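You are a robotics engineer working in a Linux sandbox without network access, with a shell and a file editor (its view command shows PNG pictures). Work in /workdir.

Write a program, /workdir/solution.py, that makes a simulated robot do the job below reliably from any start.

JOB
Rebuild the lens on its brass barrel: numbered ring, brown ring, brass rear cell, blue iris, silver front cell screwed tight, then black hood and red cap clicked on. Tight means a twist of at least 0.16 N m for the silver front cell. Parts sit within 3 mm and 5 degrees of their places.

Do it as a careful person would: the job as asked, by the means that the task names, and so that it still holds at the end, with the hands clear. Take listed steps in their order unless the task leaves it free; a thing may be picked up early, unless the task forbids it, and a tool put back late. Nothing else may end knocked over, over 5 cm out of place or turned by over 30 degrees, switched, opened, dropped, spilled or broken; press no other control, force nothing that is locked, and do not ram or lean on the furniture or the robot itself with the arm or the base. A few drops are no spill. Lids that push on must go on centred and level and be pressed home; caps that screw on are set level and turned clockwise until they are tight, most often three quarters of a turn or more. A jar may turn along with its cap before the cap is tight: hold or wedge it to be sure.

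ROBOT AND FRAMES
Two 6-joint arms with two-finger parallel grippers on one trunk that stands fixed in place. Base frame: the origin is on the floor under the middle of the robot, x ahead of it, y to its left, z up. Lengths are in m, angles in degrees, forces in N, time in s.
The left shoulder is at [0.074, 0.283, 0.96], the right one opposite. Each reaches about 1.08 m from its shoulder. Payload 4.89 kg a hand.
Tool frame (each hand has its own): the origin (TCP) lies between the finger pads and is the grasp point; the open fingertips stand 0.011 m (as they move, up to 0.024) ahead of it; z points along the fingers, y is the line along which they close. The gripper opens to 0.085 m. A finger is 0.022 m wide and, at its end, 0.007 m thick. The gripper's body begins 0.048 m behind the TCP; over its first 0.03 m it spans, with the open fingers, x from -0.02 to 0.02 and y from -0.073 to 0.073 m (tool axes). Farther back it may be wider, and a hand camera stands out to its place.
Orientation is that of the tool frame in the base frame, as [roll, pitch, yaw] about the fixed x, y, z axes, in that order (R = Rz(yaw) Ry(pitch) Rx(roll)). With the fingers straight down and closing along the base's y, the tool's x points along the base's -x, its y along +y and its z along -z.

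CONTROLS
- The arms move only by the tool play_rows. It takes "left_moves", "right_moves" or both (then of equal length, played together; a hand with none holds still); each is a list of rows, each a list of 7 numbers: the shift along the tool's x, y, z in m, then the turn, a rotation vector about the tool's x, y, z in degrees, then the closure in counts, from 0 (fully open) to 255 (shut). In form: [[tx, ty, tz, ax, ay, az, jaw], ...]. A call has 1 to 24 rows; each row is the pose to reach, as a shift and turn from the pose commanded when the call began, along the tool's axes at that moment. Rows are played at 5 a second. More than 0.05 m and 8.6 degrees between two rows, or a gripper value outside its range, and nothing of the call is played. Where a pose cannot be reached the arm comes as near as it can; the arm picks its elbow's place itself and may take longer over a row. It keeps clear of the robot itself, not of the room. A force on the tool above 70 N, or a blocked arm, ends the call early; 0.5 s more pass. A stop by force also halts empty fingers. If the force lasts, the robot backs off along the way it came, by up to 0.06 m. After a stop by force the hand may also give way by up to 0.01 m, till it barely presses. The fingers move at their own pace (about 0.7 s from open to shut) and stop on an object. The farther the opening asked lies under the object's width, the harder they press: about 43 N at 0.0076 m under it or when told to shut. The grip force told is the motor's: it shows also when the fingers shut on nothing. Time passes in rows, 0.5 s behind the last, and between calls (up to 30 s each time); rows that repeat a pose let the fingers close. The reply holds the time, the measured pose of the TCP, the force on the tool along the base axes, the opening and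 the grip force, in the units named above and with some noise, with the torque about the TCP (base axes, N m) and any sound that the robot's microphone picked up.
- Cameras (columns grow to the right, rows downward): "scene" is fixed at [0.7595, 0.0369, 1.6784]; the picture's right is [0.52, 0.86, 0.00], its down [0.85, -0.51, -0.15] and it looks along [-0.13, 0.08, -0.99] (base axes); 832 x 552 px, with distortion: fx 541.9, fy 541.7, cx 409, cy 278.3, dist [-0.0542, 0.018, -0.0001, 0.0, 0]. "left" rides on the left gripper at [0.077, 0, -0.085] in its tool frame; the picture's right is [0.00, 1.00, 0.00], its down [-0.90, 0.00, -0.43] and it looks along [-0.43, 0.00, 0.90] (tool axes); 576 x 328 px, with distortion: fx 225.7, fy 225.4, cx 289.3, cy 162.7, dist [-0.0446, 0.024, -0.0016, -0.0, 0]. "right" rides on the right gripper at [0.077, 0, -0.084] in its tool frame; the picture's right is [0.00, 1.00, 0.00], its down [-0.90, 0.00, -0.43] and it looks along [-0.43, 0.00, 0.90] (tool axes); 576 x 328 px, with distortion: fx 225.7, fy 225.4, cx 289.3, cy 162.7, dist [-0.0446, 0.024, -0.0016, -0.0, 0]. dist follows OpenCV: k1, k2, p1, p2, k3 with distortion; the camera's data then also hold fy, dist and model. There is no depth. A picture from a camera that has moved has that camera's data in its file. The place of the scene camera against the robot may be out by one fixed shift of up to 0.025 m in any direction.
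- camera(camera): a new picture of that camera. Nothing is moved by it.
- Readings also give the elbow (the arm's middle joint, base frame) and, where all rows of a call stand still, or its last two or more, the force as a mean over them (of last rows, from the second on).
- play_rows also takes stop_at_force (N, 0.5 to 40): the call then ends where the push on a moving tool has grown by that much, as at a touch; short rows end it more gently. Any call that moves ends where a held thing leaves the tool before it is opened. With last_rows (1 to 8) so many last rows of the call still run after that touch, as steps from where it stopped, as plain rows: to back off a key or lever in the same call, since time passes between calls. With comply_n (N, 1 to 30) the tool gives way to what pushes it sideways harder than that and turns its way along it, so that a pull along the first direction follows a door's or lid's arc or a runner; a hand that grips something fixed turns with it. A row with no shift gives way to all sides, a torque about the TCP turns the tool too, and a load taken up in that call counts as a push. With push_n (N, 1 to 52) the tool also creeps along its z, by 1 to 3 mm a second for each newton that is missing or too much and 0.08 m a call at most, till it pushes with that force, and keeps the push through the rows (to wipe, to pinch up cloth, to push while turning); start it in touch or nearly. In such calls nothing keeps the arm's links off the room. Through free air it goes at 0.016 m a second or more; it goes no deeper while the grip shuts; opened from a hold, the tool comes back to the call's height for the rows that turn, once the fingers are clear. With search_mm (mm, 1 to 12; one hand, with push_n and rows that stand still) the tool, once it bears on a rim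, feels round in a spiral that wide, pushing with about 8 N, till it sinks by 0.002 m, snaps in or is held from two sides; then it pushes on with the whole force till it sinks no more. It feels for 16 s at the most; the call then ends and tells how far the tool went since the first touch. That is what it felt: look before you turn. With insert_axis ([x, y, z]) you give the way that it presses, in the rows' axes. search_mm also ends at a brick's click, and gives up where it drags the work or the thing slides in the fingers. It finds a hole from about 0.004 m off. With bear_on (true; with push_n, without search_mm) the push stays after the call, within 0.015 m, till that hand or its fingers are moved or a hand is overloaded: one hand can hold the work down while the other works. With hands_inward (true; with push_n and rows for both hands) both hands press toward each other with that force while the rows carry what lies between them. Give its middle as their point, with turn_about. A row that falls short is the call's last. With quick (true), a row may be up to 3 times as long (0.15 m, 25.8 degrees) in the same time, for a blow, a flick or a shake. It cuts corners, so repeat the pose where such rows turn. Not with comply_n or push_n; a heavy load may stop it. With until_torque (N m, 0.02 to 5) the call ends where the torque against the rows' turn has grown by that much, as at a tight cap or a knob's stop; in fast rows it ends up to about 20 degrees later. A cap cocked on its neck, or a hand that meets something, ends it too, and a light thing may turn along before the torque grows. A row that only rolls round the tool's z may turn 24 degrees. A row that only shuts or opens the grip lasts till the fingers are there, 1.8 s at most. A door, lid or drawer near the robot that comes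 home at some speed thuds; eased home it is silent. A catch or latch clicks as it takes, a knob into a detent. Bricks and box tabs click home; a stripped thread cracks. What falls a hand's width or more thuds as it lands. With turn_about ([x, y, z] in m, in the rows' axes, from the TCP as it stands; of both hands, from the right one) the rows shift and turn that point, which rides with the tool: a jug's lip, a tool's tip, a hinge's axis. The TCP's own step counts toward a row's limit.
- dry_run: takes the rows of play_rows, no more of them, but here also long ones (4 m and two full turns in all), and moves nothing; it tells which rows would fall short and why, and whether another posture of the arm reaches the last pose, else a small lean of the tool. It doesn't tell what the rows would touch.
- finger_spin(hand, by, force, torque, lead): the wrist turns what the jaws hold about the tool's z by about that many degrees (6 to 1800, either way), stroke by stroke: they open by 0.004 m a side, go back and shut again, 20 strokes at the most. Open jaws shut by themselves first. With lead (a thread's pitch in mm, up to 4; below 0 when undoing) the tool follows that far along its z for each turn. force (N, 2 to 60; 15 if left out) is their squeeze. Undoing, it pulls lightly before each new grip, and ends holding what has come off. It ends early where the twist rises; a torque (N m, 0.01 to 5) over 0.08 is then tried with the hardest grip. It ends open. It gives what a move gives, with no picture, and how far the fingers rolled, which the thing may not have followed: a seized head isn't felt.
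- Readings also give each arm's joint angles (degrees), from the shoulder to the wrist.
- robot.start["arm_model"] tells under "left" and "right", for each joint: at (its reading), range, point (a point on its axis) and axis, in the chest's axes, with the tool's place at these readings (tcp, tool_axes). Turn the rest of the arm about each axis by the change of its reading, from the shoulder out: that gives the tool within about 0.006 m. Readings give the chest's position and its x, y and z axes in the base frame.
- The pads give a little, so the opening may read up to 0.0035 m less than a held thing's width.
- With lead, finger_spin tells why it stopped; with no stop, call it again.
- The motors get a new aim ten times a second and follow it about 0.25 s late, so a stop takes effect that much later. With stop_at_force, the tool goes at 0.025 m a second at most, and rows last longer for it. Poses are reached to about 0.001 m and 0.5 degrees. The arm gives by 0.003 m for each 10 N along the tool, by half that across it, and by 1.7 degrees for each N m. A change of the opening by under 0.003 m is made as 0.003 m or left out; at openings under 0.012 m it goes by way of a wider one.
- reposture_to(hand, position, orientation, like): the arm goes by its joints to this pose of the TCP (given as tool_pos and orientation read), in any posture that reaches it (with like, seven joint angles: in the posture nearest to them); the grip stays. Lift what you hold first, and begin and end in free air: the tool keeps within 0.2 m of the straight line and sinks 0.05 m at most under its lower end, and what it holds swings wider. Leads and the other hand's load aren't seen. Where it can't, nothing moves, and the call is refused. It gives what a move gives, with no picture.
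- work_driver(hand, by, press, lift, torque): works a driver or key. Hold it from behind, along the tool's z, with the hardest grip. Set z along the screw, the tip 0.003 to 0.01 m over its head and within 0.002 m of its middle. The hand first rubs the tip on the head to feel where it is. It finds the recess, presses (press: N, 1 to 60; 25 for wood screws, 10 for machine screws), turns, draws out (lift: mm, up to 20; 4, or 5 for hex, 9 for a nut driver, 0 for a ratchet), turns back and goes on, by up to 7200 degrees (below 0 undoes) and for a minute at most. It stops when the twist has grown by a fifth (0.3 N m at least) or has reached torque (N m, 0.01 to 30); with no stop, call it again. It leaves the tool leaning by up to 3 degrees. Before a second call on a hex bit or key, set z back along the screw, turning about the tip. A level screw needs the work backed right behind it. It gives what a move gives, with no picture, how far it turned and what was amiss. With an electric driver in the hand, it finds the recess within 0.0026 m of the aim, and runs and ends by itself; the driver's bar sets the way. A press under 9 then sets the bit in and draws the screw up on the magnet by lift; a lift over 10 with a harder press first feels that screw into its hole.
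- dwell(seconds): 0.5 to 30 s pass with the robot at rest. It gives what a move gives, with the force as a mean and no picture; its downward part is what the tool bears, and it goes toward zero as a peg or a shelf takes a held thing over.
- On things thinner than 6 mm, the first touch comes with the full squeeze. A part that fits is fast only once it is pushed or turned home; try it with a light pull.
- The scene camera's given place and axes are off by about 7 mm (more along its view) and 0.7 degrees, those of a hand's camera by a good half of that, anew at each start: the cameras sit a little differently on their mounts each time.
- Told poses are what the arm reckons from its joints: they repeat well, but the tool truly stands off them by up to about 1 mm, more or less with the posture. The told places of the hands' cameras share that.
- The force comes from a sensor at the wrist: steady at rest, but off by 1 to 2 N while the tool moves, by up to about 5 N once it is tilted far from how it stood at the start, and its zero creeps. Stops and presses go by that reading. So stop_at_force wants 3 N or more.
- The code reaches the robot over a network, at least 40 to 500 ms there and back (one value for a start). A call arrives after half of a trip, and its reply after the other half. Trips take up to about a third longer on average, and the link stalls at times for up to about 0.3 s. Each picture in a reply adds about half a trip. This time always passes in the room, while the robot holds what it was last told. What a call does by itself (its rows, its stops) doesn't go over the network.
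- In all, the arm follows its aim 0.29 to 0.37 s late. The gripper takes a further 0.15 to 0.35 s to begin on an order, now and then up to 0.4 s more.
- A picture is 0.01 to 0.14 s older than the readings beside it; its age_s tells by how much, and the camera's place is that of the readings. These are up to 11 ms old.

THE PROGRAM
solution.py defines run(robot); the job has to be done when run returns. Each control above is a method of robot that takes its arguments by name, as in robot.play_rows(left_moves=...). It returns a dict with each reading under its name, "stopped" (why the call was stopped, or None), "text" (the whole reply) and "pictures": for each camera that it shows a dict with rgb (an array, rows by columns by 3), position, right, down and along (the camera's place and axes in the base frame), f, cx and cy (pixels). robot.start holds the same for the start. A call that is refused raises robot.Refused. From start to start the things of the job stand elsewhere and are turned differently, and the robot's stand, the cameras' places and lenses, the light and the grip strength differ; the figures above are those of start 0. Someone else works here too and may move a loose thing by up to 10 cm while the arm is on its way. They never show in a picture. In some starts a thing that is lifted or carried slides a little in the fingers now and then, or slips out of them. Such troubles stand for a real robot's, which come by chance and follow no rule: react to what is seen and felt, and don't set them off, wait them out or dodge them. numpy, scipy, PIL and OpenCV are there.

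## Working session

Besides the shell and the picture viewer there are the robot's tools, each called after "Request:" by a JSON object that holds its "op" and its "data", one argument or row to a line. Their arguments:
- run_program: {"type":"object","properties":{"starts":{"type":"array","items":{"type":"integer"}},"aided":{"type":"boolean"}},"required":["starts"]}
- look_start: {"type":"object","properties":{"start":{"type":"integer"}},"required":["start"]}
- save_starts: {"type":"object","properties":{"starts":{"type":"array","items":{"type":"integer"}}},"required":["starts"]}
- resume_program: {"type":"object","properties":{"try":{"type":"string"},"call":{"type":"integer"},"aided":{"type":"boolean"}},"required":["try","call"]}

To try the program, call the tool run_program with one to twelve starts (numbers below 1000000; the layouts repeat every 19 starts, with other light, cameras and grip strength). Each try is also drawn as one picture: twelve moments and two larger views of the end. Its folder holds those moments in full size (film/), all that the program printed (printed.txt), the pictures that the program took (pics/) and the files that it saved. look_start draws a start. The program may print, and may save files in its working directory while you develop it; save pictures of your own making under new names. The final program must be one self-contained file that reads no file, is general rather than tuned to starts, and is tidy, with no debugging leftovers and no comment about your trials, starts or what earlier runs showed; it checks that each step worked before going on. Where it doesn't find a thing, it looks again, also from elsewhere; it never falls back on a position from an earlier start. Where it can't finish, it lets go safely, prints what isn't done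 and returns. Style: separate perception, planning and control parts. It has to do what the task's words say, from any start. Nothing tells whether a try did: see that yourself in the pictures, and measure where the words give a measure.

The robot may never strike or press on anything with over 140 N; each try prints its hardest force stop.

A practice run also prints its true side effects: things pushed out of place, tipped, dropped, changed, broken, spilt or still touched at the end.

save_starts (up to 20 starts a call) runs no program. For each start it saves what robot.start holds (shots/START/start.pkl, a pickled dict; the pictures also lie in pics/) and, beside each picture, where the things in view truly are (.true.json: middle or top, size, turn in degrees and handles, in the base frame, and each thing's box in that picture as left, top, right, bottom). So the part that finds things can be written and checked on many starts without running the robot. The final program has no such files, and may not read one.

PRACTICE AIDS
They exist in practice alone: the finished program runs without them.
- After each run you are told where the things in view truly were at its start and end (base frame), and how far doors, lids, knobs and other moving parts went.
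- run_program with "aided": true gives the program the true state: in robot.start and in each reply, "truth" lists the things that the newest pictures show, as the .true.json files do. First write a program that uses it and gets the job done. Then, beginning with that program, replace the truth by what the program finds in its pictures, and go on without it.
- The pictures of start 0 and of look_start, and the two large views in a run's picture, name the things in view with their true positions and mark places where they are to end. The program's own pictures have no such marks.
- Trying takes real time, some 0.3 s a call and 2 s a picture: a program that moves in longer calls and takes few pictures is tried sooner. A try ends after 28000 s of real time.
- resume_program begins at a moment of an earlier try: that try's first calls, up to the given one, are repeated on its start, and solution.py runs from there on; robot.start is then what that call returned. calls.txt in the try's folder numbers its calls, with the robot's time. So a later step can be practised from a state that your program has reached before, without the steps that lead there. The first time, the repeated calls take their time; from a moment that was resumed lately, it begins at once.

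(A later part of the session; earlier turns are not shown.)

```bash
cd /workdir && ls && cat build.sh && wc -l src/*.py dev/*.py && cat src/a_model.py
```

```text
build.sh
dev
pics
runs
shots
solution.py
src
src_v1
start0
#!/bin/bash
# build.sh [dev]
cd /workdir
python3 - "$@" <<'P'
import sys
s="\n\n\n".join(open(f'src/{n}.py').read().strip('\n') for n in ('a_model','b_perception','c_planning','d_control'))+"\n"
if sys.argv[1:]: s+=open('dev/wrap.py').read()+"".join(open(f).read() for f in sys.argv[2:])
open('solution.py','w').write(s); compile(s,'solution.py','exec'); print(len(s.split('\n')),'lines')
P
  167 src/a_model.py
  250 src/b_perception.py
  250 src/c_planning.py
  499 src/d_control.py
   42 dev/base.py
   26 dev/exp_turn.py
   36 dev/fit1.py
   35 dev/fit2.py
   39 dev/fit3.py
   38 dev/geo.py
   13 dev/lib.py
   11 dev/mont.py
   45 dev/stat1.py
   18 dev/t_crop.py
   20 dev/t_held.py
   26 dev/t_plan.py
   10 dev/t_reach.py
   17 dev/t_spot.py
   15 dev/t_start.py
   77 dev/wrap.py
 1634 total
"""Rebuild a lens on its brass barrel.

The arm that reaches the barrel best calibrates its camera on it and fits the
parts with its fingers straight down.  What lies beyond its reach is first
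fetched nearer.  Lengths are in m and angles in degrees.
"""
from dataclasses import dataclass, replace
from functools import cached_property, lru_cache
from itertools import product

import cv2
import numpy as np
from scipy.optimize import least_squares
from scipy.spatial.transform import Rotation

MM = 0.001
UP = np.array([0.0, 0.0, 1.0])
BENCH_Z = 0.74  # nominal height of the bench; the real one is felt for
YAWS = range(0, 360, 15)


def sind(angle):
    return np.sin(np.radians(angle))


def cosd(angle):
    return np.cos(np.radians(angle))


def circle(radius, height, angles):
    """Points of level circles about the z axis, at angles in radians."""
    return np.stack(np.broadcast_arrays(radius * np.cos(angles), radius * np.sin(angles), height), -1)


# ---------------------------------------------------------------------------
# The things of the job
# ---------------------------------------------------------------------------

@dataclass(frozen=True)
class Rim:
    """A circular edge (mm), the arc of it that shows (0 faces the camera), and its kind."""
    radius: float
    height: float
    arc: tuple = (-180, 180)
    dark_inside: bool = False


@dataclass(frozen=True)
class Zone:
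    """A flat ring (mm) and the bounds of its colour against the wood around."""
    inner: float
    outer: float
    height: float
    light: tuple = (-9, 9)
    red: tuple = (-9, 9)
    yellow: tuple = (-9, 9)


@dataclass(frozen=True)
class Shape:
    """A round thing standing upright; the first `top_rims` rims lie in its top."""
    name: str
    radius: float
    height: float
    rims: tuple
    top_rims: int
    zones: tuple

    def middle_height(self, lean):
        """How high its middle is when it touches the bench with its axis leaning."""
        return self.height / 2 * abs(cosd(lean)) + self.radius * abs(sind(lean))


@dataclass(frozen=True)
class Placing:
    """How a thing rests: upright (lean 0), on its side (90) or upside down (180).

    `spot` is the point of the bench under its middle.  Its top leans away from the direction `yaw`.
    """
    spot: np.ndarray
    lean: float = 0
    yaw: float = 0

    @property
    def axes(self):
        return Rotation.from_euler("yz", [-self.lean, self.yaw], degrees=True).as_matrix()

    def middle(self, shape):
        return self.spot + UP * shape.middle_height(self.lean)

    def outline(self, shape, margin=0.0):
        """Points that wrap the thing."""
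        angles = np.radians(np.arange(0, 360, 15))
        ends = [circle(shape.radius + margin, end * (shape.height / 2 + margin), angles) for end in (-1, 1)]
        return self.middle(shape) + np.vstack(ends) @ self.axes.T

    def variants(self):
        """The same placing, told by every yaw that can tell it."""
        if abs(self.lean) == 90:
            return [self, Placing(self.spot, -self.lean, self.yaw + 180)]
        return [Placing(self.spot, lean, yaw) for lean in sorted({self.lean, -self.lean}) for yaw in YAWS]


@dataclass(frozen=True)
class Part:
    """A shape and how it goes on; heights are those of its foot over the bench."""
    shape: Shape
    entry: float           # where it meets the barrel or the parts on it
    rest: float            # where it comes to rest when merely set on
    seat: float            # where it ends
    grip_above: float      # the fingertips stay so far over its foot
    feel_gap: float        # opening at which the fingertips bear on its top
    fixing: str = "loose"  # or "screw", "click"
    ledge: tuple = ()      # for a click: the height on it where shut fingers push, and their gap

    @property
    def name(self):
        return self.shape.name


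FAR, NEAR = (95, 265), (-55, 55)
GREY = dict(red=(-0.24, -0.03), yellow=(-0.30, -0.04))

BARREL = Shape(
    "brass barrel", 36 * MM, 60 * MM,
    (Rim(11.48, 58.8, dark_inside=True), Rim(15.85, 59.9, (115, 245)), Rim(27.0, 19.4, (-70, 70))), 1,
    (Zone(0, 9, 59, light=(-9, -0.3)),
     Zone(12.5, 15, 60, red=(-0.15, 0.25), yellow=(0.15, 9)),
     Zone(29.5, 34, 12, red=(-9, -0.12), yellow=(-9, -0.12))))

PARTS = (
    Part(Shape("numbered ring", 28 * MM, 12 * MM,
               (Rim(22.2, 12), Rim(27.3, 12, FAR)), 2,
               (Zone(23.2, 26.2, 12, light=(-0.6, 9), **GREY),
                Zone(0, 16, 12, red=(-0.15, 0.08), yellow=(-0.14, 0.1)))),
         entry=32 * MM, rest=20 * MM, seat=20 * MM, grip_above=1 * MM, feel_gap=46 * MM),
    Part(Shape("brown ring", 28 * MM, 20 * MM,
               (Rim(20.3, 20), Rim(27.9, 20, FAR), Rim(28.1, 0.6, NEAR)), 2,
               (Zone(21.5, 26.5, 20, red=(0.1, 0.45), yellow=(-0.02, 0.3)),)),
         entry=52 * MM, rest=32 * MM, seat=32 * MM, grip_above=2 * MM, feel_gap=42 * MM),
    Part(Shape("brass rear cell", 11 * MM, 19 * MM,
               (Rim(9.4, 19, dark_inside=True), Rim(11.2, 0.8, NEAR)), 1,
               (Zone(9.9, 10.9, 18.5, red=(-0.08, 0.25), yellow=(0.0, 9)),
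                Zone(0, 7.5, 19, red=(-0.2, 0.1), yellow=(-0.3, 0.15)))),
         entry=60 * MM, rest=52 * MM, seat=52 * MM, grip_above=9.5 * MM, feel_gap=17 * MM),
    Part(Shape("blue iris", 15.5 * MM, 14 * MM,
               (Rim(11.3, 14.3), Rim(15.5, 13.4, FAR), Rim(4.7, 14.3, dark_inside=True), Rim(15.3, 0.4, NEAR)), 2,
               (Zone(12, 14.8, 14, red=(-9, -0.08), yellow=(-9, -0.24)),)),
         entry=71 * MM, rest=60 * MM, seat=60 * MM, grip_above=1.5 * MM, feel_gap=22 * MM),
    Part(Shape("silver front cell", 26 * MM, 30.5 * MM,
               (Rim(19.3, 30.6, dark_inside=True),), 1,
               (Zone(20, 21.6, 30.3, **GREY),
                Zone(0, 17, 30.5, red=(-0.22, 0.0), yellow=(-0.5, -0.1)))),
         entry=74 * MM, rest=55 * MM, seat=52 * MM, grip_above=2 * MM, feel_gap=39 * MM, fixing="screw"),
    Part(Shape("black hood", 27.3 * MM, 24 * MM,
               (Rim(25.0, 23.8, FAR), Rim(27.1, 0.3, (-70, 70))), 1,
               (Zone(23.7, 24.7, 24, light=(-9, -0.45), red=(-0.16, 0.05), yellow=(-0.2, 0.05)),)),
         entry=82.5 * MM, rest=75.5 * MM, seat=74.3 * MM, grip_above=2 * MM, feel_gap=42 * MM,
         fixing="click", ledge=(17 * MM, 50 * MM)),
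    Part(Shape("red cap", 27.8 * MM, 11.4 * MM,
               (Rim(27.7, 11.1, FAR), Rim(27.7, 0.2, (-70, 70))), 1,
               (Zone(0, 25, 11.4, red=(0.2, 9), yellow=(-0.25, -0.02)),)),
         entry=98.3 * MM, rest=92 * MM, seat=90.5 * MM, grip_above=1 * MM, feel_gap=42 * MM,
         fixing="click", ledge=(11.4 * MM, 0)),
)
```

```bash
cd /workdir && cat src/b_perception.py
```

```text
# ---------------------------------------------------------------------------
# Perception
# ---------------------------------------------------------------------------

def remap(image, pixels):
    """Bilinear samples of an image at an array (a, b, 2) of pixels."""
    return cv2.remap(image, pixels.astype(np.float32), None, cv2.INTER_LINEAR,
                     borderMode=cv2.BORDER_REPLICATE)


class View:
    """A picture with its camera.  `mount` shifts and turns the camera in its own axes."""

    def __init__(self, picture, mount=np.zeros(6)):
        u, _, vt = np.linalg.svd(np.column_stack([picture[k] for k in ("right", "down", "along")]))
        self.told = np.array(picture["position"], float), u @ vt
        self.focal = np.array([picture["f"], picture.get("fy", picture["f"])])
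        self.middle = np.array([picture["cx"], picture["cy"]])
        self.dist = np.array(picture.get("dist", np.zeros(5)), float)
        self.size = np.array(picture["rgb"].shape[1::-1])
        self.log = np.log(cv2.GaussianBlur(picture["rgb"].astype(np.float32), (0, 0), 0.6) + 12)
        red, green, blue = cv2.split(self.log)
        self.tone = cv2.merge([(red + green + blue) / 3, red - green, green - blue])
        self.wood = self._wood_tone()
        self.remount(mount)

    def _wood_tone(self):
        tones = cv2.blur(self.tone, (5, 5))[::4, ::4].reshape(-1, 3)
        warm = tones[(tones[:, 0] > 3.8) & (np.abs(tones[:, 1:] - 0.22) < 0.19).all(1)]
        if len(warm) < 50:
            return np.median(tones, 0)
        return np.median(warm[warm[:, 0] >= np.median(warm[:, 0])], 0)

    def remount(self, mount):
        position, axes = self.told
        self.position = position + axes @ mount[:3]
        self.axes = axes @ Rotation.from_rotvec(mount[3:]).as_matrix()

    def project(self, points):
        local = (points - self.position) @ self.axes
        x, y = (np.clip(local[..., i] / np.maximum(local[..., 2], 1e-3), -2, 2) for i in (0, 1))
        k1, k2, p1, p2, k3 = self.dist
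        r2 = x * x + y * y
        gain = 1 + r2 * (k1 + r2 * (k2 + r2 * k3))
        bent = np.stack([x * gain + 2 * p1 * x * y + p2 * (r2 + 2 * x * x),
                         y * gain + 2 * p2 * x * y + p1 * (r2 + 2 * y * y)], -1)
        return bent * self.focal + self.middle

    def shows(self, pixels):
        return ((pixels >= 1) & (pixels <= self.size - 2)).all(-1)

    def hull(self, points):
        """The polygon of pixels that a cloud of points covers."""
        return cv2.convexHull(np.round(self.project(points)).astype(np.int32))

    def bearing(self, point):
        """The direction from a point to the camera, seen from above (radians)."""
        return np.arctan2(self.position[1] - point[1], self.position[0] - point[0])

    def tones(self, foot, inner, outer, height):
        """The tones (light, red, yellow) on a level ring round an upright axis."""
        ring = circle(np.linspace(inner, outer, 5)[:, None], height, np.radians(np.arange(0, 360, 7.5)))
        pixels = self.project(foot + ring)
        return remap(self.tone, pixels)[self.shows(pixels)]


@dataclass
class Sighting:
    """Where a thing's foot is, how its axis leans and how well its rims match (0 to 1)."""
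    foot: np.ndarray
    lean: float
    match: float


def rim_points(shape, bearing, spacing=5):
    """Points on the rims that show, paired with points just beyond (2, n, 3), and which are dark inside."""
    arcs = [(rim, bearing + np.radians(np.arange(*rim.arc, spacing))) for rim in shape.rims]
    points = [np.concatenate([circle(rim.radius, rim.height, angles + step) for rim, angles in arcs])
              for step in (0, 0.01)]
    return np.array(points) * MM, np.concatenate([np.full(len(angles), rim.dark_inside) for rim, angles in arcs])


def find_edges(view, curve, dark_inside, reach):
    """The strongest edges within `reach` px across a curve: places, normals and strengths."""
    along = curve[1] - curve[0]
    along /= np.linalg.norm(along, axis=1, keepdims=True) + 1e-9
    across = along[:, ::-1] * [-1, 1]
    offsets = np.arange(-reach - 1, reach + 1.01, 0.25)
    lines = curve[0][:, None] + offsets[:, None] * across[:, None]
    profile = sum(np.exp(remap(view.log, lines + k * along[:, None]) / 2) for k in (-1, 0, 1)) / 3
    change = profile[:, 4:] - profile[:, :-4]
    fitting = ~dark_inside[:, None] | (change.sum(2) > 0)
    slope = cv2.GaussianBlur(np.linalg.norm(change, axis=2) * fitting, (5, 1), 1)
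    offsets = offsets[2:-2]
    best = np.argmax(slope * np.exp(-0.5 * (offsets / reach) ** 2), 1).clip(1, len(offsets) - 2)
    before, peak, after = (slope[np.arange(len(best)), best + k] for k in (-1, 0, 1))
    shift = (0.5 * (before - after) / np.minimum(before - 2 * peak + after, -1e-6)).clip(-1, 1)
    places = curve[0] + (offsets[best] + 0.25 * shift)[:, None] * across
    return places, across, np.minimum(peak / 0.5, 1) * view.shows(places)


def fit_curves(views, curves, dark_inside, spread, reaches=(3, 2, 1.5)):
    """Find the x, near zero within `spread`, that lays curves(x) on the edges of the views."""
    spread = np.asarray(spread, float)
    scaled = np.zeros(len(spread))

    def misses(values):
        return np.concatenate([((curve[0] - places) * across).sum(1)
                               for curve, (places, across, _) in zip(curves(values * spread), edges)])

    for reach in reaches:
        edges = [find_edges(view, curve, dark_inside, reach) for view, curve in zip(views, curves(scaled * spread))]
        weights = np.concatenate([edge[2] for edge in edges])
        scaled = least_squares(lambda values: np.r_[misses(values) * weights, 0.3 * values], scaled,
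                               loss="cauchy", f_scale=0.15 * reach, max_nfev=10).x
    return scaled * spread, float(np.mean(weights * (np.abs(misses(scaled)) < 0.8)))


def fit_shape(view, shape, foot, spread=(5 * MM, 5 * MM, 0), lean=0):
    """Refine the place of a thing; `spread` and `lean` tell how far it may be off."""
    points, dark_inside = rim_points(shape, view.bearing(foot))
    middle = UP * shape.height / 2

    def curves(x):
        turn = Rotation.from_rotvec([x[3], x[4], 0]).as_matrix()
        return [view.project(foot + x[:3] + middle + (points - middle) @ turn.T)]

    x, match = fit_curves([view], curves, dark_inside, [*spread, np.radians(lean), np.radians(lean)])
    return Sighting(foot + x[:3], float(np.degrees(np.hypot(x[3], x[4]))), match)


def has_colours(view, shape, foot):
    """Whether the colours at a place are those of the shape."""
    around = view.tones(foot, shape.radius + 8 * MM, shape.radius + 22 * MM, shape.height)
    if len(around) < 60:
        return False
    wooden = around[(np.abs(around[:, 1:] - view.wood[1:]) < 0.12).all(1) & (around[:, 0] > 3.4)]
    wood = np.median(wooden, 0) if len(wooden) > 40 else view.wood
    for zone in shape.zones:
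        tones = view.tones(foot, zone.inner * MM, zone.outer * MM, zone.height * MM)
        if len(tones) < 120:
            return False
        low, high = np.transpose([zone.light, zone.red, zone.yellow])
        tone = np.median(tones, 0) - wood
        if ((tone < low) | (tone > high)).any():
            return False
    return True


def circle_peaks(view, shape, centre, span, count):
    """Places within `span` of `centre`, level with it, where edges run round like the top rims."""
    rims = shape.rims[:shape.top_rims]
    top = centre + UP * rims[0].height * MM
    cell = np.clip(np.linalg.norm(top - view.position) / view.focal[0], 0.6 * MM, 1.2 * MM)
    radii = [rim.radius * MM / cell for rim in rims]
    margin = int(max(radii)) + 3
    steps = np.arange(-int(span / cell) - margin, int(span / cell) + margin + 1) * cell
    grid = np.stack(np.broadcast_arrays(steps[None], steps[:, None], 0.0), -1)
    pixels = view.project(top + grid)
    plan = remap(view.log, pixels)
    dx, dy = (cv2.Sobel(plan, cv2.CV_32F, *order) / 8 for order in ((1, 0), (0, 1)))
    xx, yy, xy = (dx * dx).sum(2), (dy * dy).sum(2), (dx * dy).sum(2)
    scale = (view.shows(pixels) / (xx + yy + 0.025 ** 2)).astype(np.float32)
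    y, x = np.mgrid[-margin:margin + 1, -margin:margin + 1]
    rings = [np.exp(-0.5 * ((np.hypot(x, y) - radius) / 0.6) ** 2) for radius in radii]
    kernel = np.mean([ring / ring.sum() for ring in rings], 0) * np.exp(2j * np.arctan2(y, x))
    score = (cv2.filter2D((xx - yy) * scale, -1, kernel.real)
             + cv2.filter2D(2 * xy * scale, -1, kernel.imag))
    score[np.linalg.norm(grid, axis=2) > span] = 0
    rows, columns = np.nonzero((score > 0.3) & (score >= cv2.dilate(score, np.ones((5, 5)))))
    order = np.argsort(-score[rows, columns])[:count]
    return [(float(score[i, j]), centre + grid[i, j]) for i, j in zip(rows[order], columns[order])]


def find_shape(view, shape, centre, span, lifts=(0,), spread=(5 * MM, 5 * MM, 0), not_at=None):
    """The best sighting of a shape round `centre`, with its foot at one of `lifts` over it."""
    peaks = [peak for lift in lifts for peak in circle_peaks(view, shape, centre + UP * lift, span, 40)]
    peaks = [(score, foot) for score, foot in sorted(peaks, key=lambda peak: -peak[0])
             if (not_at is None or np.linalg.norm((foot - not_at)[:2]) > 50 * MM)
             and has_colours(view, shape, foot)]
    fits = [(score, fit_shape(view, shape, foot, spread)) for score, foot in peaks[:4]]
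    fits = [(score + seen.match / 2, seen) for score, seen in fits if seen.match > 0.35 and score + seen.match / 2 > 0.85]
    return max(fits, key=lambda fit: fit[0])[1] if fits else None


def calibrate(views, foot):
    """From views of the barrel: its foot, the camera's mount and how well they fit."""
    models, feet = [], []
    for view in views:
        seen = find_shape(view, BARREL, foot, 20 * MM, spread=(5 * MM,) * 3)
        if seen:
            points, dark_inside = rim_points(BARREL, view.bearing(foot))
            models.append((view, points))
            feet.append(seen.foot)
    if len(models) < 4:
        return foot, np.zeros(6), 0.0
    targets = [view.project(place + points[0]) for (view, points), place in zip(models, feet)]
    spread = np.array([20 * MM] * 2 + [4 * MM, 4 * MM, 7 * MM] + [np.radians(0.5)] * 3)

    def curves(x):
        for view, _ in models:
            view.remount(x[2:])
        return [view.project(foot + [x[0], x[1], 0] + points) for view, points in models]

    def rough_misses(values):
        misses = [(curve[0] - target).ravel() for curve, target in zip(curves(values * spread), targets)]
        return np.concatenate(misses + [values])

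    rough = least_squares(rough_misses, np.zeros(8), loss="soft_l1").x * spread
    fine, match = fit_curves([view for view, _ in models], lambda x: curves(rough + x), dark_inside, spread)
    x = rough + fine
    return foot + [x[0], x[1], 0], x[2:], match


class Clutter:
    """Where a view shows something else than bare wood."""

    def __init__(self, view):
        tone = cv2.GaussianBlur(view.tone, (0, 0), 1.2)
        slope = np.hypot(*(cv2.Sobel(tone[..., 0], cv2.CV_32F, *order) / 8 for order in ((1, 0), (0, 1))))
        tint = np.abs(tone[..., 1:] - view.wood[1:] - [0.02, 0.03]).max(2)
        self.view = view
        self.busy = ((slope > 0.07) | (tint > 0.13) | (tone[..., 0] < 3.3)).astype(np.float32)

    def without(self, shape, placing):
        """Leave out a thing whose place is known."""
        cv2.fillConvexPoly(self.busy, self.view.hull(placing.outline(shape, 4 * MM)), 0)
        return self

    def at(self, points):
        """Per point of the bench: 1 if it is taken, 0 if it is free, NaN if it doesn't show."""
        pixels = self.view.project(points)
        column, row = np.clip(np.round(pixels), 0, self.view.size - 1).astype(int).T
        return np.where(self.view.shows(pixels), self.busy[row, column], np.nan)


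def find_slide(view, shape, foot):
    """How far a thing in the upright fingers has slid from `foot`.

    One view tells little along its ray, so the slide is taken to be upright unless it clearly is not.
    """
    seen = find_shape(view, shape, foot, 10 * MM, lifts=np.arange(-12, 9, 2) * MM, spread=(3 * MM,) * 3)
    if not seen:
        return np.zeros(3)
    shift = seen.foot - foot
    ray = seen.foot + UP * shape.height - view.position
    along_ray = shift[:2] @ ray[:2] / (ray[:2] @ ray[:2])
    if abs(along_ray) * np.linalg.norm(ray) < 0.07 * np.linalg.norm(ray) * (15 * MM / shape.radius) ** 0.7:
        shift = UP * (shift[2] - along_ray * ray[2])
    return shift if np.linalg.norm(shift) > 1.5 * MM else np.zeros(3)
```

```bash
cd /workdir && cat src/c_planning.py
```

```text
# ---------------------------------------------------------------------------
# Planning
# ---------------------------------------------------------------------------

WIDEST = 85 * MM
GRIP_MARGIN = 13 * MM
FINGER_HALF_WIDTH = 11 * MM
TILTS = range(-50, 41, 5)  # beyond these the wrist or the camera would meet the bench


@dataclass(frozen=True)
class Pose:
    """A tool pose.  At yaw 0 the camera is on the robot's side; tilt swings the tips away from it."""
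    position: np.ndarray
    yaw: float = 0.0
    tilt: float = 0.0

    @cached_property
    def axes(self):
        return Rotation.from_euler("yz", [180 - self.tilt, self.yaw], degrees=True).as_matrix()

    def moved(self, shift):
        return replace(self, position=self.position + shift)

    def turned(self, angle):
        return replace(self, yaw=self.yaw + angle)

    def toward(self, other, share):
        return Pose(*(a + (b - a) * share for a, b in zip((self.position, self.yaw, self.tilt),
                                                          (other.position, other.yaw, other.tilt))))

    def place(self, points):
        """Tool-frame points in the base frame."""
        return self.position + points @ self.axes.T


class Reach:
    """What an arm can reach, from the lengths of its links."""

    def __init__(self, model, chest_position, chest_axes):
        points = np.array(chest_position) + np.array(model["point"] + [model["tcp"]]) @ np.array(chest_axes)
        axes = np.array(model["axis"]) @ np.array(chest_axes)
        links = np.diff(points[[1, 3, 4]], axis=0)
        self.base = points[0]
        self.stretch = np.linalg.norm(np.cross(links, axes[1]), axis=1).sum()
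        self.wrist, self.tool = np.abs(axes[[5, 6]] @ (points[7] - points[5]))
        self.offset = (points[6] - points[0]) @ axes[1]
        self.roll_limit = min(np.abs(model["range"][6])) - 8

    def heading(self, pose):
        """The direction of the arm's plane."""
        x, y, _ = pose.position - self.tool * pose.axes[:, 2] - self.base
        return np.degrees(np.arctan2(y, x) - np.arcsin(np.clip(self.offset / np.hypot(x, y), -1, 1)))

    def wrist_joints(self, pose):
        """The middles of the wrist's joints, from the hand to the forearm."""
        heading = np.radians(self.heading(pose))
        side = np.array([-np.sin(heading), np.cos(heading), 0])
        forward = np.cross(pose.axes[:, 2], side)
        outer = pose.position - self.tool * pose.axes[:, 2]
        inner = outer - self.wrist * forward / np.linalg.norm(forward)
        return np.array([outer, inner, inner - self.offset * side])

    def spare(self, pose):
        """How much farther the elbow could stretch."""
        return self.stretch - np.linalg.norm(self.wrist_joints(pose)[2] - self.base)

    def allows(self, pose, spare=8 * MM):
        outer, inner, _ = self.wrist_joints(pose)
        roll = np.degrees(np.arccos(np.clip(pose.axes[:, 0] @ (inner - outer) / self.wrist, -1, 1)))
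        return roll <= self.roll_limit and self.spare(pose) >= spare

    def unwound(self, pose):
        """The same pose, with its yaw within half a turn of the arm's plane."""
        return pose.turned(-360 * round((pose.yaw - self.heading(pose)) / 360))

    def facing(self, position):
        """Fingers straight down at a position, with the wrist in the middle of its range."""
        return Pose(position, self.heading(Pose(position)))

    def drawn_in(self, pose):
        """The pose, moved toward the shoulder as far as is needed to reach it."""
        inward = (self.base - pose.position) * [1, 1, 0]
        poses = (pose.moved(inward * share) for share in np.arange(0, 0.6, 0.002))
        return next((near for near in poses if self.spare(near) >= 4 * MM), pose)


def tips_ahead(opening):
    """How far the fingertips stand ahead of the TCP."""
    return np.interp(opening / MM, [0, 11, 25, 38, 52, 62, 72, 85],
                     [23.8, 24.2, 23.9, 22.8, 20.5, 18.4, 15.4, 11.0]) * MM


def finger_points(opening, side):
    """Points on the outside of one finger, in the tool frame."""
    half, tip = opening / 2, tips_ahead(opening)
    sections = [(0.011, half, tip), (0.011, half + 0.008, tip), (0.011, half + 0.015, tip - 0.022),
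                (0.014, half + 0.022, tip - 0.04), (0.02, half + 0.034, -0.045), (0.02, half, -0.045)]
    return np.array([(x * k, y * side, z) for x, y, z in sections for k in (-1, 0, 1)])


def hand_points(opening):
    """Points on the hand and its camera, in the tool frame."""
    camera = [(x, y, z) for x, z in ((0.055, -0.08), (0.1, -0.068)) for y in (-0.025, 0, 0.025)]
    body = [circle(0.042, z, np.radians(np.arange(0, 360, 45))) for z in (-0.06, -0.1, -0.14, -0.18)]
    return np.vstack([finger_points(opening, 1), finger_points(opening, -1), camera, *body])


def raised(pose, opening, floor):
    """The pose at the height where the hand's lowest point is at `floor`."""
    return pose.moved(UP * (floor - pose.place(hand_points(opening))[:, 2].min()))


def clearance(points, posts):
    """The least gap between points and upright posts, given as rows of x, y, radius and top."""
    beside = np.linalg.norm(points[:, None, :2] - posts[:, :2], axis=2) - posts[:, 2]
    return np.maximum(beside, points[:, None, 2] - posts[:, 3]).min()


@lru_cache(maxsize=None)
def best_hold(shape, above, lean, tilts):
    """Where in the tool frame a part's middle lies best between the pads.

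    The part leans by `lean` against the tool.  With the part on the bench and
    the tool at any of `tilts`, the fingertips stay `above` the bench.
    """
    tip = tips_ahead(2 * shape.radius)
    x, z = (grid.reshape(-1, 1) * MM for grid in np.meshgrid(np.arange(-15, 15.5), np.arange(-15, 15, 0.25)))
    line = np.linspace(-0.5, 0.5, 15) * shape.height
    inside = np.minimum(FINGER_HALF_WIDTH - np.abs(x + line * sind(lean)), line * cosd(lean) - z)
    merit = inside.clip(0, 6 * MM).mean(1, keepdims=True) - 0.01 * np.hypot(x, z)
    for tilt in tilts:
        corner = shape.middle_height(lean + tilt) + x * sind(tilt) + z * cosd(tilt) - FINGER_HALF_WIDTH * abs(sind(tilt))
        merit[corner < above - 0.1 * MM] = -np.inf
    best = np.argmax(merit)
    return np.array([x[best, 0], 0, tip + z[best, 0]])


def quarter_turns(lean):
    """Tilts for taking and for putting down that bring a part a quarter turn nearer to upright.

    A part that lies on its side tips over the last bit by itself.
    """
    for tilt in TILTS:
        end = int(np.clip(tilt - 90 * np.sign(lean), TILTS[0], TILTS[-1]))
        if abs(end - tilt) >= (70 if abs(lean) == 90 else 90):
            yield tilt, end


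@dataclass(frozen=True)
class Grasp:
    """How an arm takes a part, how the part then sits in the hand, and the tilt for putting it down."""
    side: str
    pose: Pose
    hold: np.ndarray
    lean: float
    end_tilt: float
    cost: float


class Planner:
    """Chooses how to take a part and where to put it down, among known posts and seen clutter."""

    DETOUR = 3  # what one more putting down costs

    def __init__(self, part, reaches, fitters, posts, clutter, bench_z):
        self.part, self.shape = part, part.shape
        self.reaches, self.fitters = reaches, fitters
        self.posts, self.clutter, self.bench_z = posts, clutter, bench_z
        self.hand = hand_points(2 * self.shape.radius + GRIP_MARGIN)

    def cost(self, side, pose):
        """How awkward and crowded a pose is; infinite where it cannot be reached and lifted from."""
        reach = self.reaches[side]
        if not (reach.allows(pose) and reach.allows(pose.moved(UP * 40 * MM))):
            return np.inf
        housing = np.vstack([circle(0.05, -0.035, np.radians(np.arange(0, 360, 60))), -0.06 * UP])
        points = np.vstack([pose.place(self.hand), *(joint + housing for joint in reach.wrist_joints(pose))])
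        heights = points[:, 2] - self.bench_z
        if heights.min() < 0:
            return np.inf
        seen = np.nan_to_num(self.clutter.at(points - np.outer(heights, UP)), nan=0.15)
        risk = np.where(heights < 45 * MM, 1 / (1 + heights / (20 * MM)), 0.15 * (heights < 0.15))
        gap = clearance(points, self.posts)
        return (4 * max(0, 1 - gap / (20 * MM)) + 20 * (gap < 3 * MM) + 0.3 * seen @ risk
                + 0.01 * abs(pose.tilt) + 0.002 * abs(pose.yaw - reach.heading(pose)))

    def pose_at(self, side, placing, hold, tilt):
        pose = Pose(placing.middle(self.shape), placing.yaw, tilt)
        return self.reaches[side].unwound(pose.moved(-pose.axes @ hold))

    def grasps(self, sides, placing, above, tilts_for):
        """The reachable grasps with the pairs of tilts that tilts_for(lean) gives."""
        for side, variant in product(sides, placing.variants()):
            for tilt, end in tilts_for(variant.lean):
                hold = best_hold(self.shape, above, variant.lean - tilt, (tilt, end))
                pose = self.pose_at(side, variant, hold, tilt)
                cost = self.cost(side, pose)
                if cost < np.inf:
                    yield Grasp(side, pose, hold, variant.lean - tilt, end, cost)

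    def fitting_grasps(self, placing):
        """Grasps from which the part can go on the barrel."""
        return list(self.grasps(self.fitters, placing, self.part.grip_above, lambda lean: [] if lean else [(0, 0)]))

    def turning_grasps(self, placing):
        return list(self.grasps(self.reaches, placing, 2 * MM, quarter_turns))

    def shifting_grasps(self, placing):
        shifts = self.grasps(self.reaches, placing, 2 * MM, lambda lean: zip(TILTS, TILTS))
        return [replace(grasp, cost=grasp.cost + self.DETOUR) for grasp in shifts]

    def free_spots(self, region, count=10):
        """Well spread spots of bare wood within the convex hull of `region`, the roomiest first."""
        hull = cv2.convexHull(region[:, :2].astype(np.float32))
        patch = circle(np.linspace(0, self.shape.radius + 12 * MM, 6)[:, None], 0.0,
                       np.radians(np.arange(0, 360, 15))).reshape(-1, 3)
        rated = []
        for x, y in product(*(np.arange(values.min(), values.max(), 10 * MM) for values in region.T[:2])):
            spot = np.array([x, y, self.bench_z])
            gap = clearance(spot[None], self.posts) - self.shape.radius
            inside = cv2.pointPolygonTest(hull, (float(x), float(y)), True)
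            if gap > 15 * MM and inside > -5 * MM:
                taken = np.nan_to_num(self.clutter.at(spot + patch), nan=0.2).mean()
                rated += [(min(gap, 60 * MM) + inside / 2 - taken, spot)] * bool(taken < 0.08)
        spots = []
        for _, spot in sorted(rated, key=lambda option: -option[0]):
            if len(spots) < count and all(np.linalg.norm(spot - other) > 30 * MM for other in spots):
                spots.append(spot)
        return spots

    def putting_down(self, grasp, spots):
        """The pose that puts the held part where it is best taken on from, and how it then rests."""
        lean = grasp.lean + grasp.end_tilt
        settled = 90 * round(lean / 90)

        @lru_cache(maxsize=None)
        def outlook(index, yaw):
            placing = Placing(spots[index], settled, yaw)
            return min([later.cost for later in self.fitting_grasps(placing) + self.turning_grasps(placing)],
                       default=15 if settled else np.inf)

        options = []
        for (index, spot), yaw in product(enumerate(spots), YAWS):
            pose = self.pose_at(grasp.side, Placing(spot, lean, yaw), grasp.hold, grasp.end_tilt)
            cost = self.cost(grasp.side, pose) + 0.1 * index + 2 * np.linalg.norm(pose.position - grasp.pose.position)
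            if cost < 20:
                options.append((cost + outlook(index, yaw * (abs(settled) == 90)), pose, Placing(spot, settled, yaw)))
        cost, pose, placing = min(options, key=lambda option: option[0], default=(np.inf, None, None))
        return (pose, placing) if cost < np.inf else None
```

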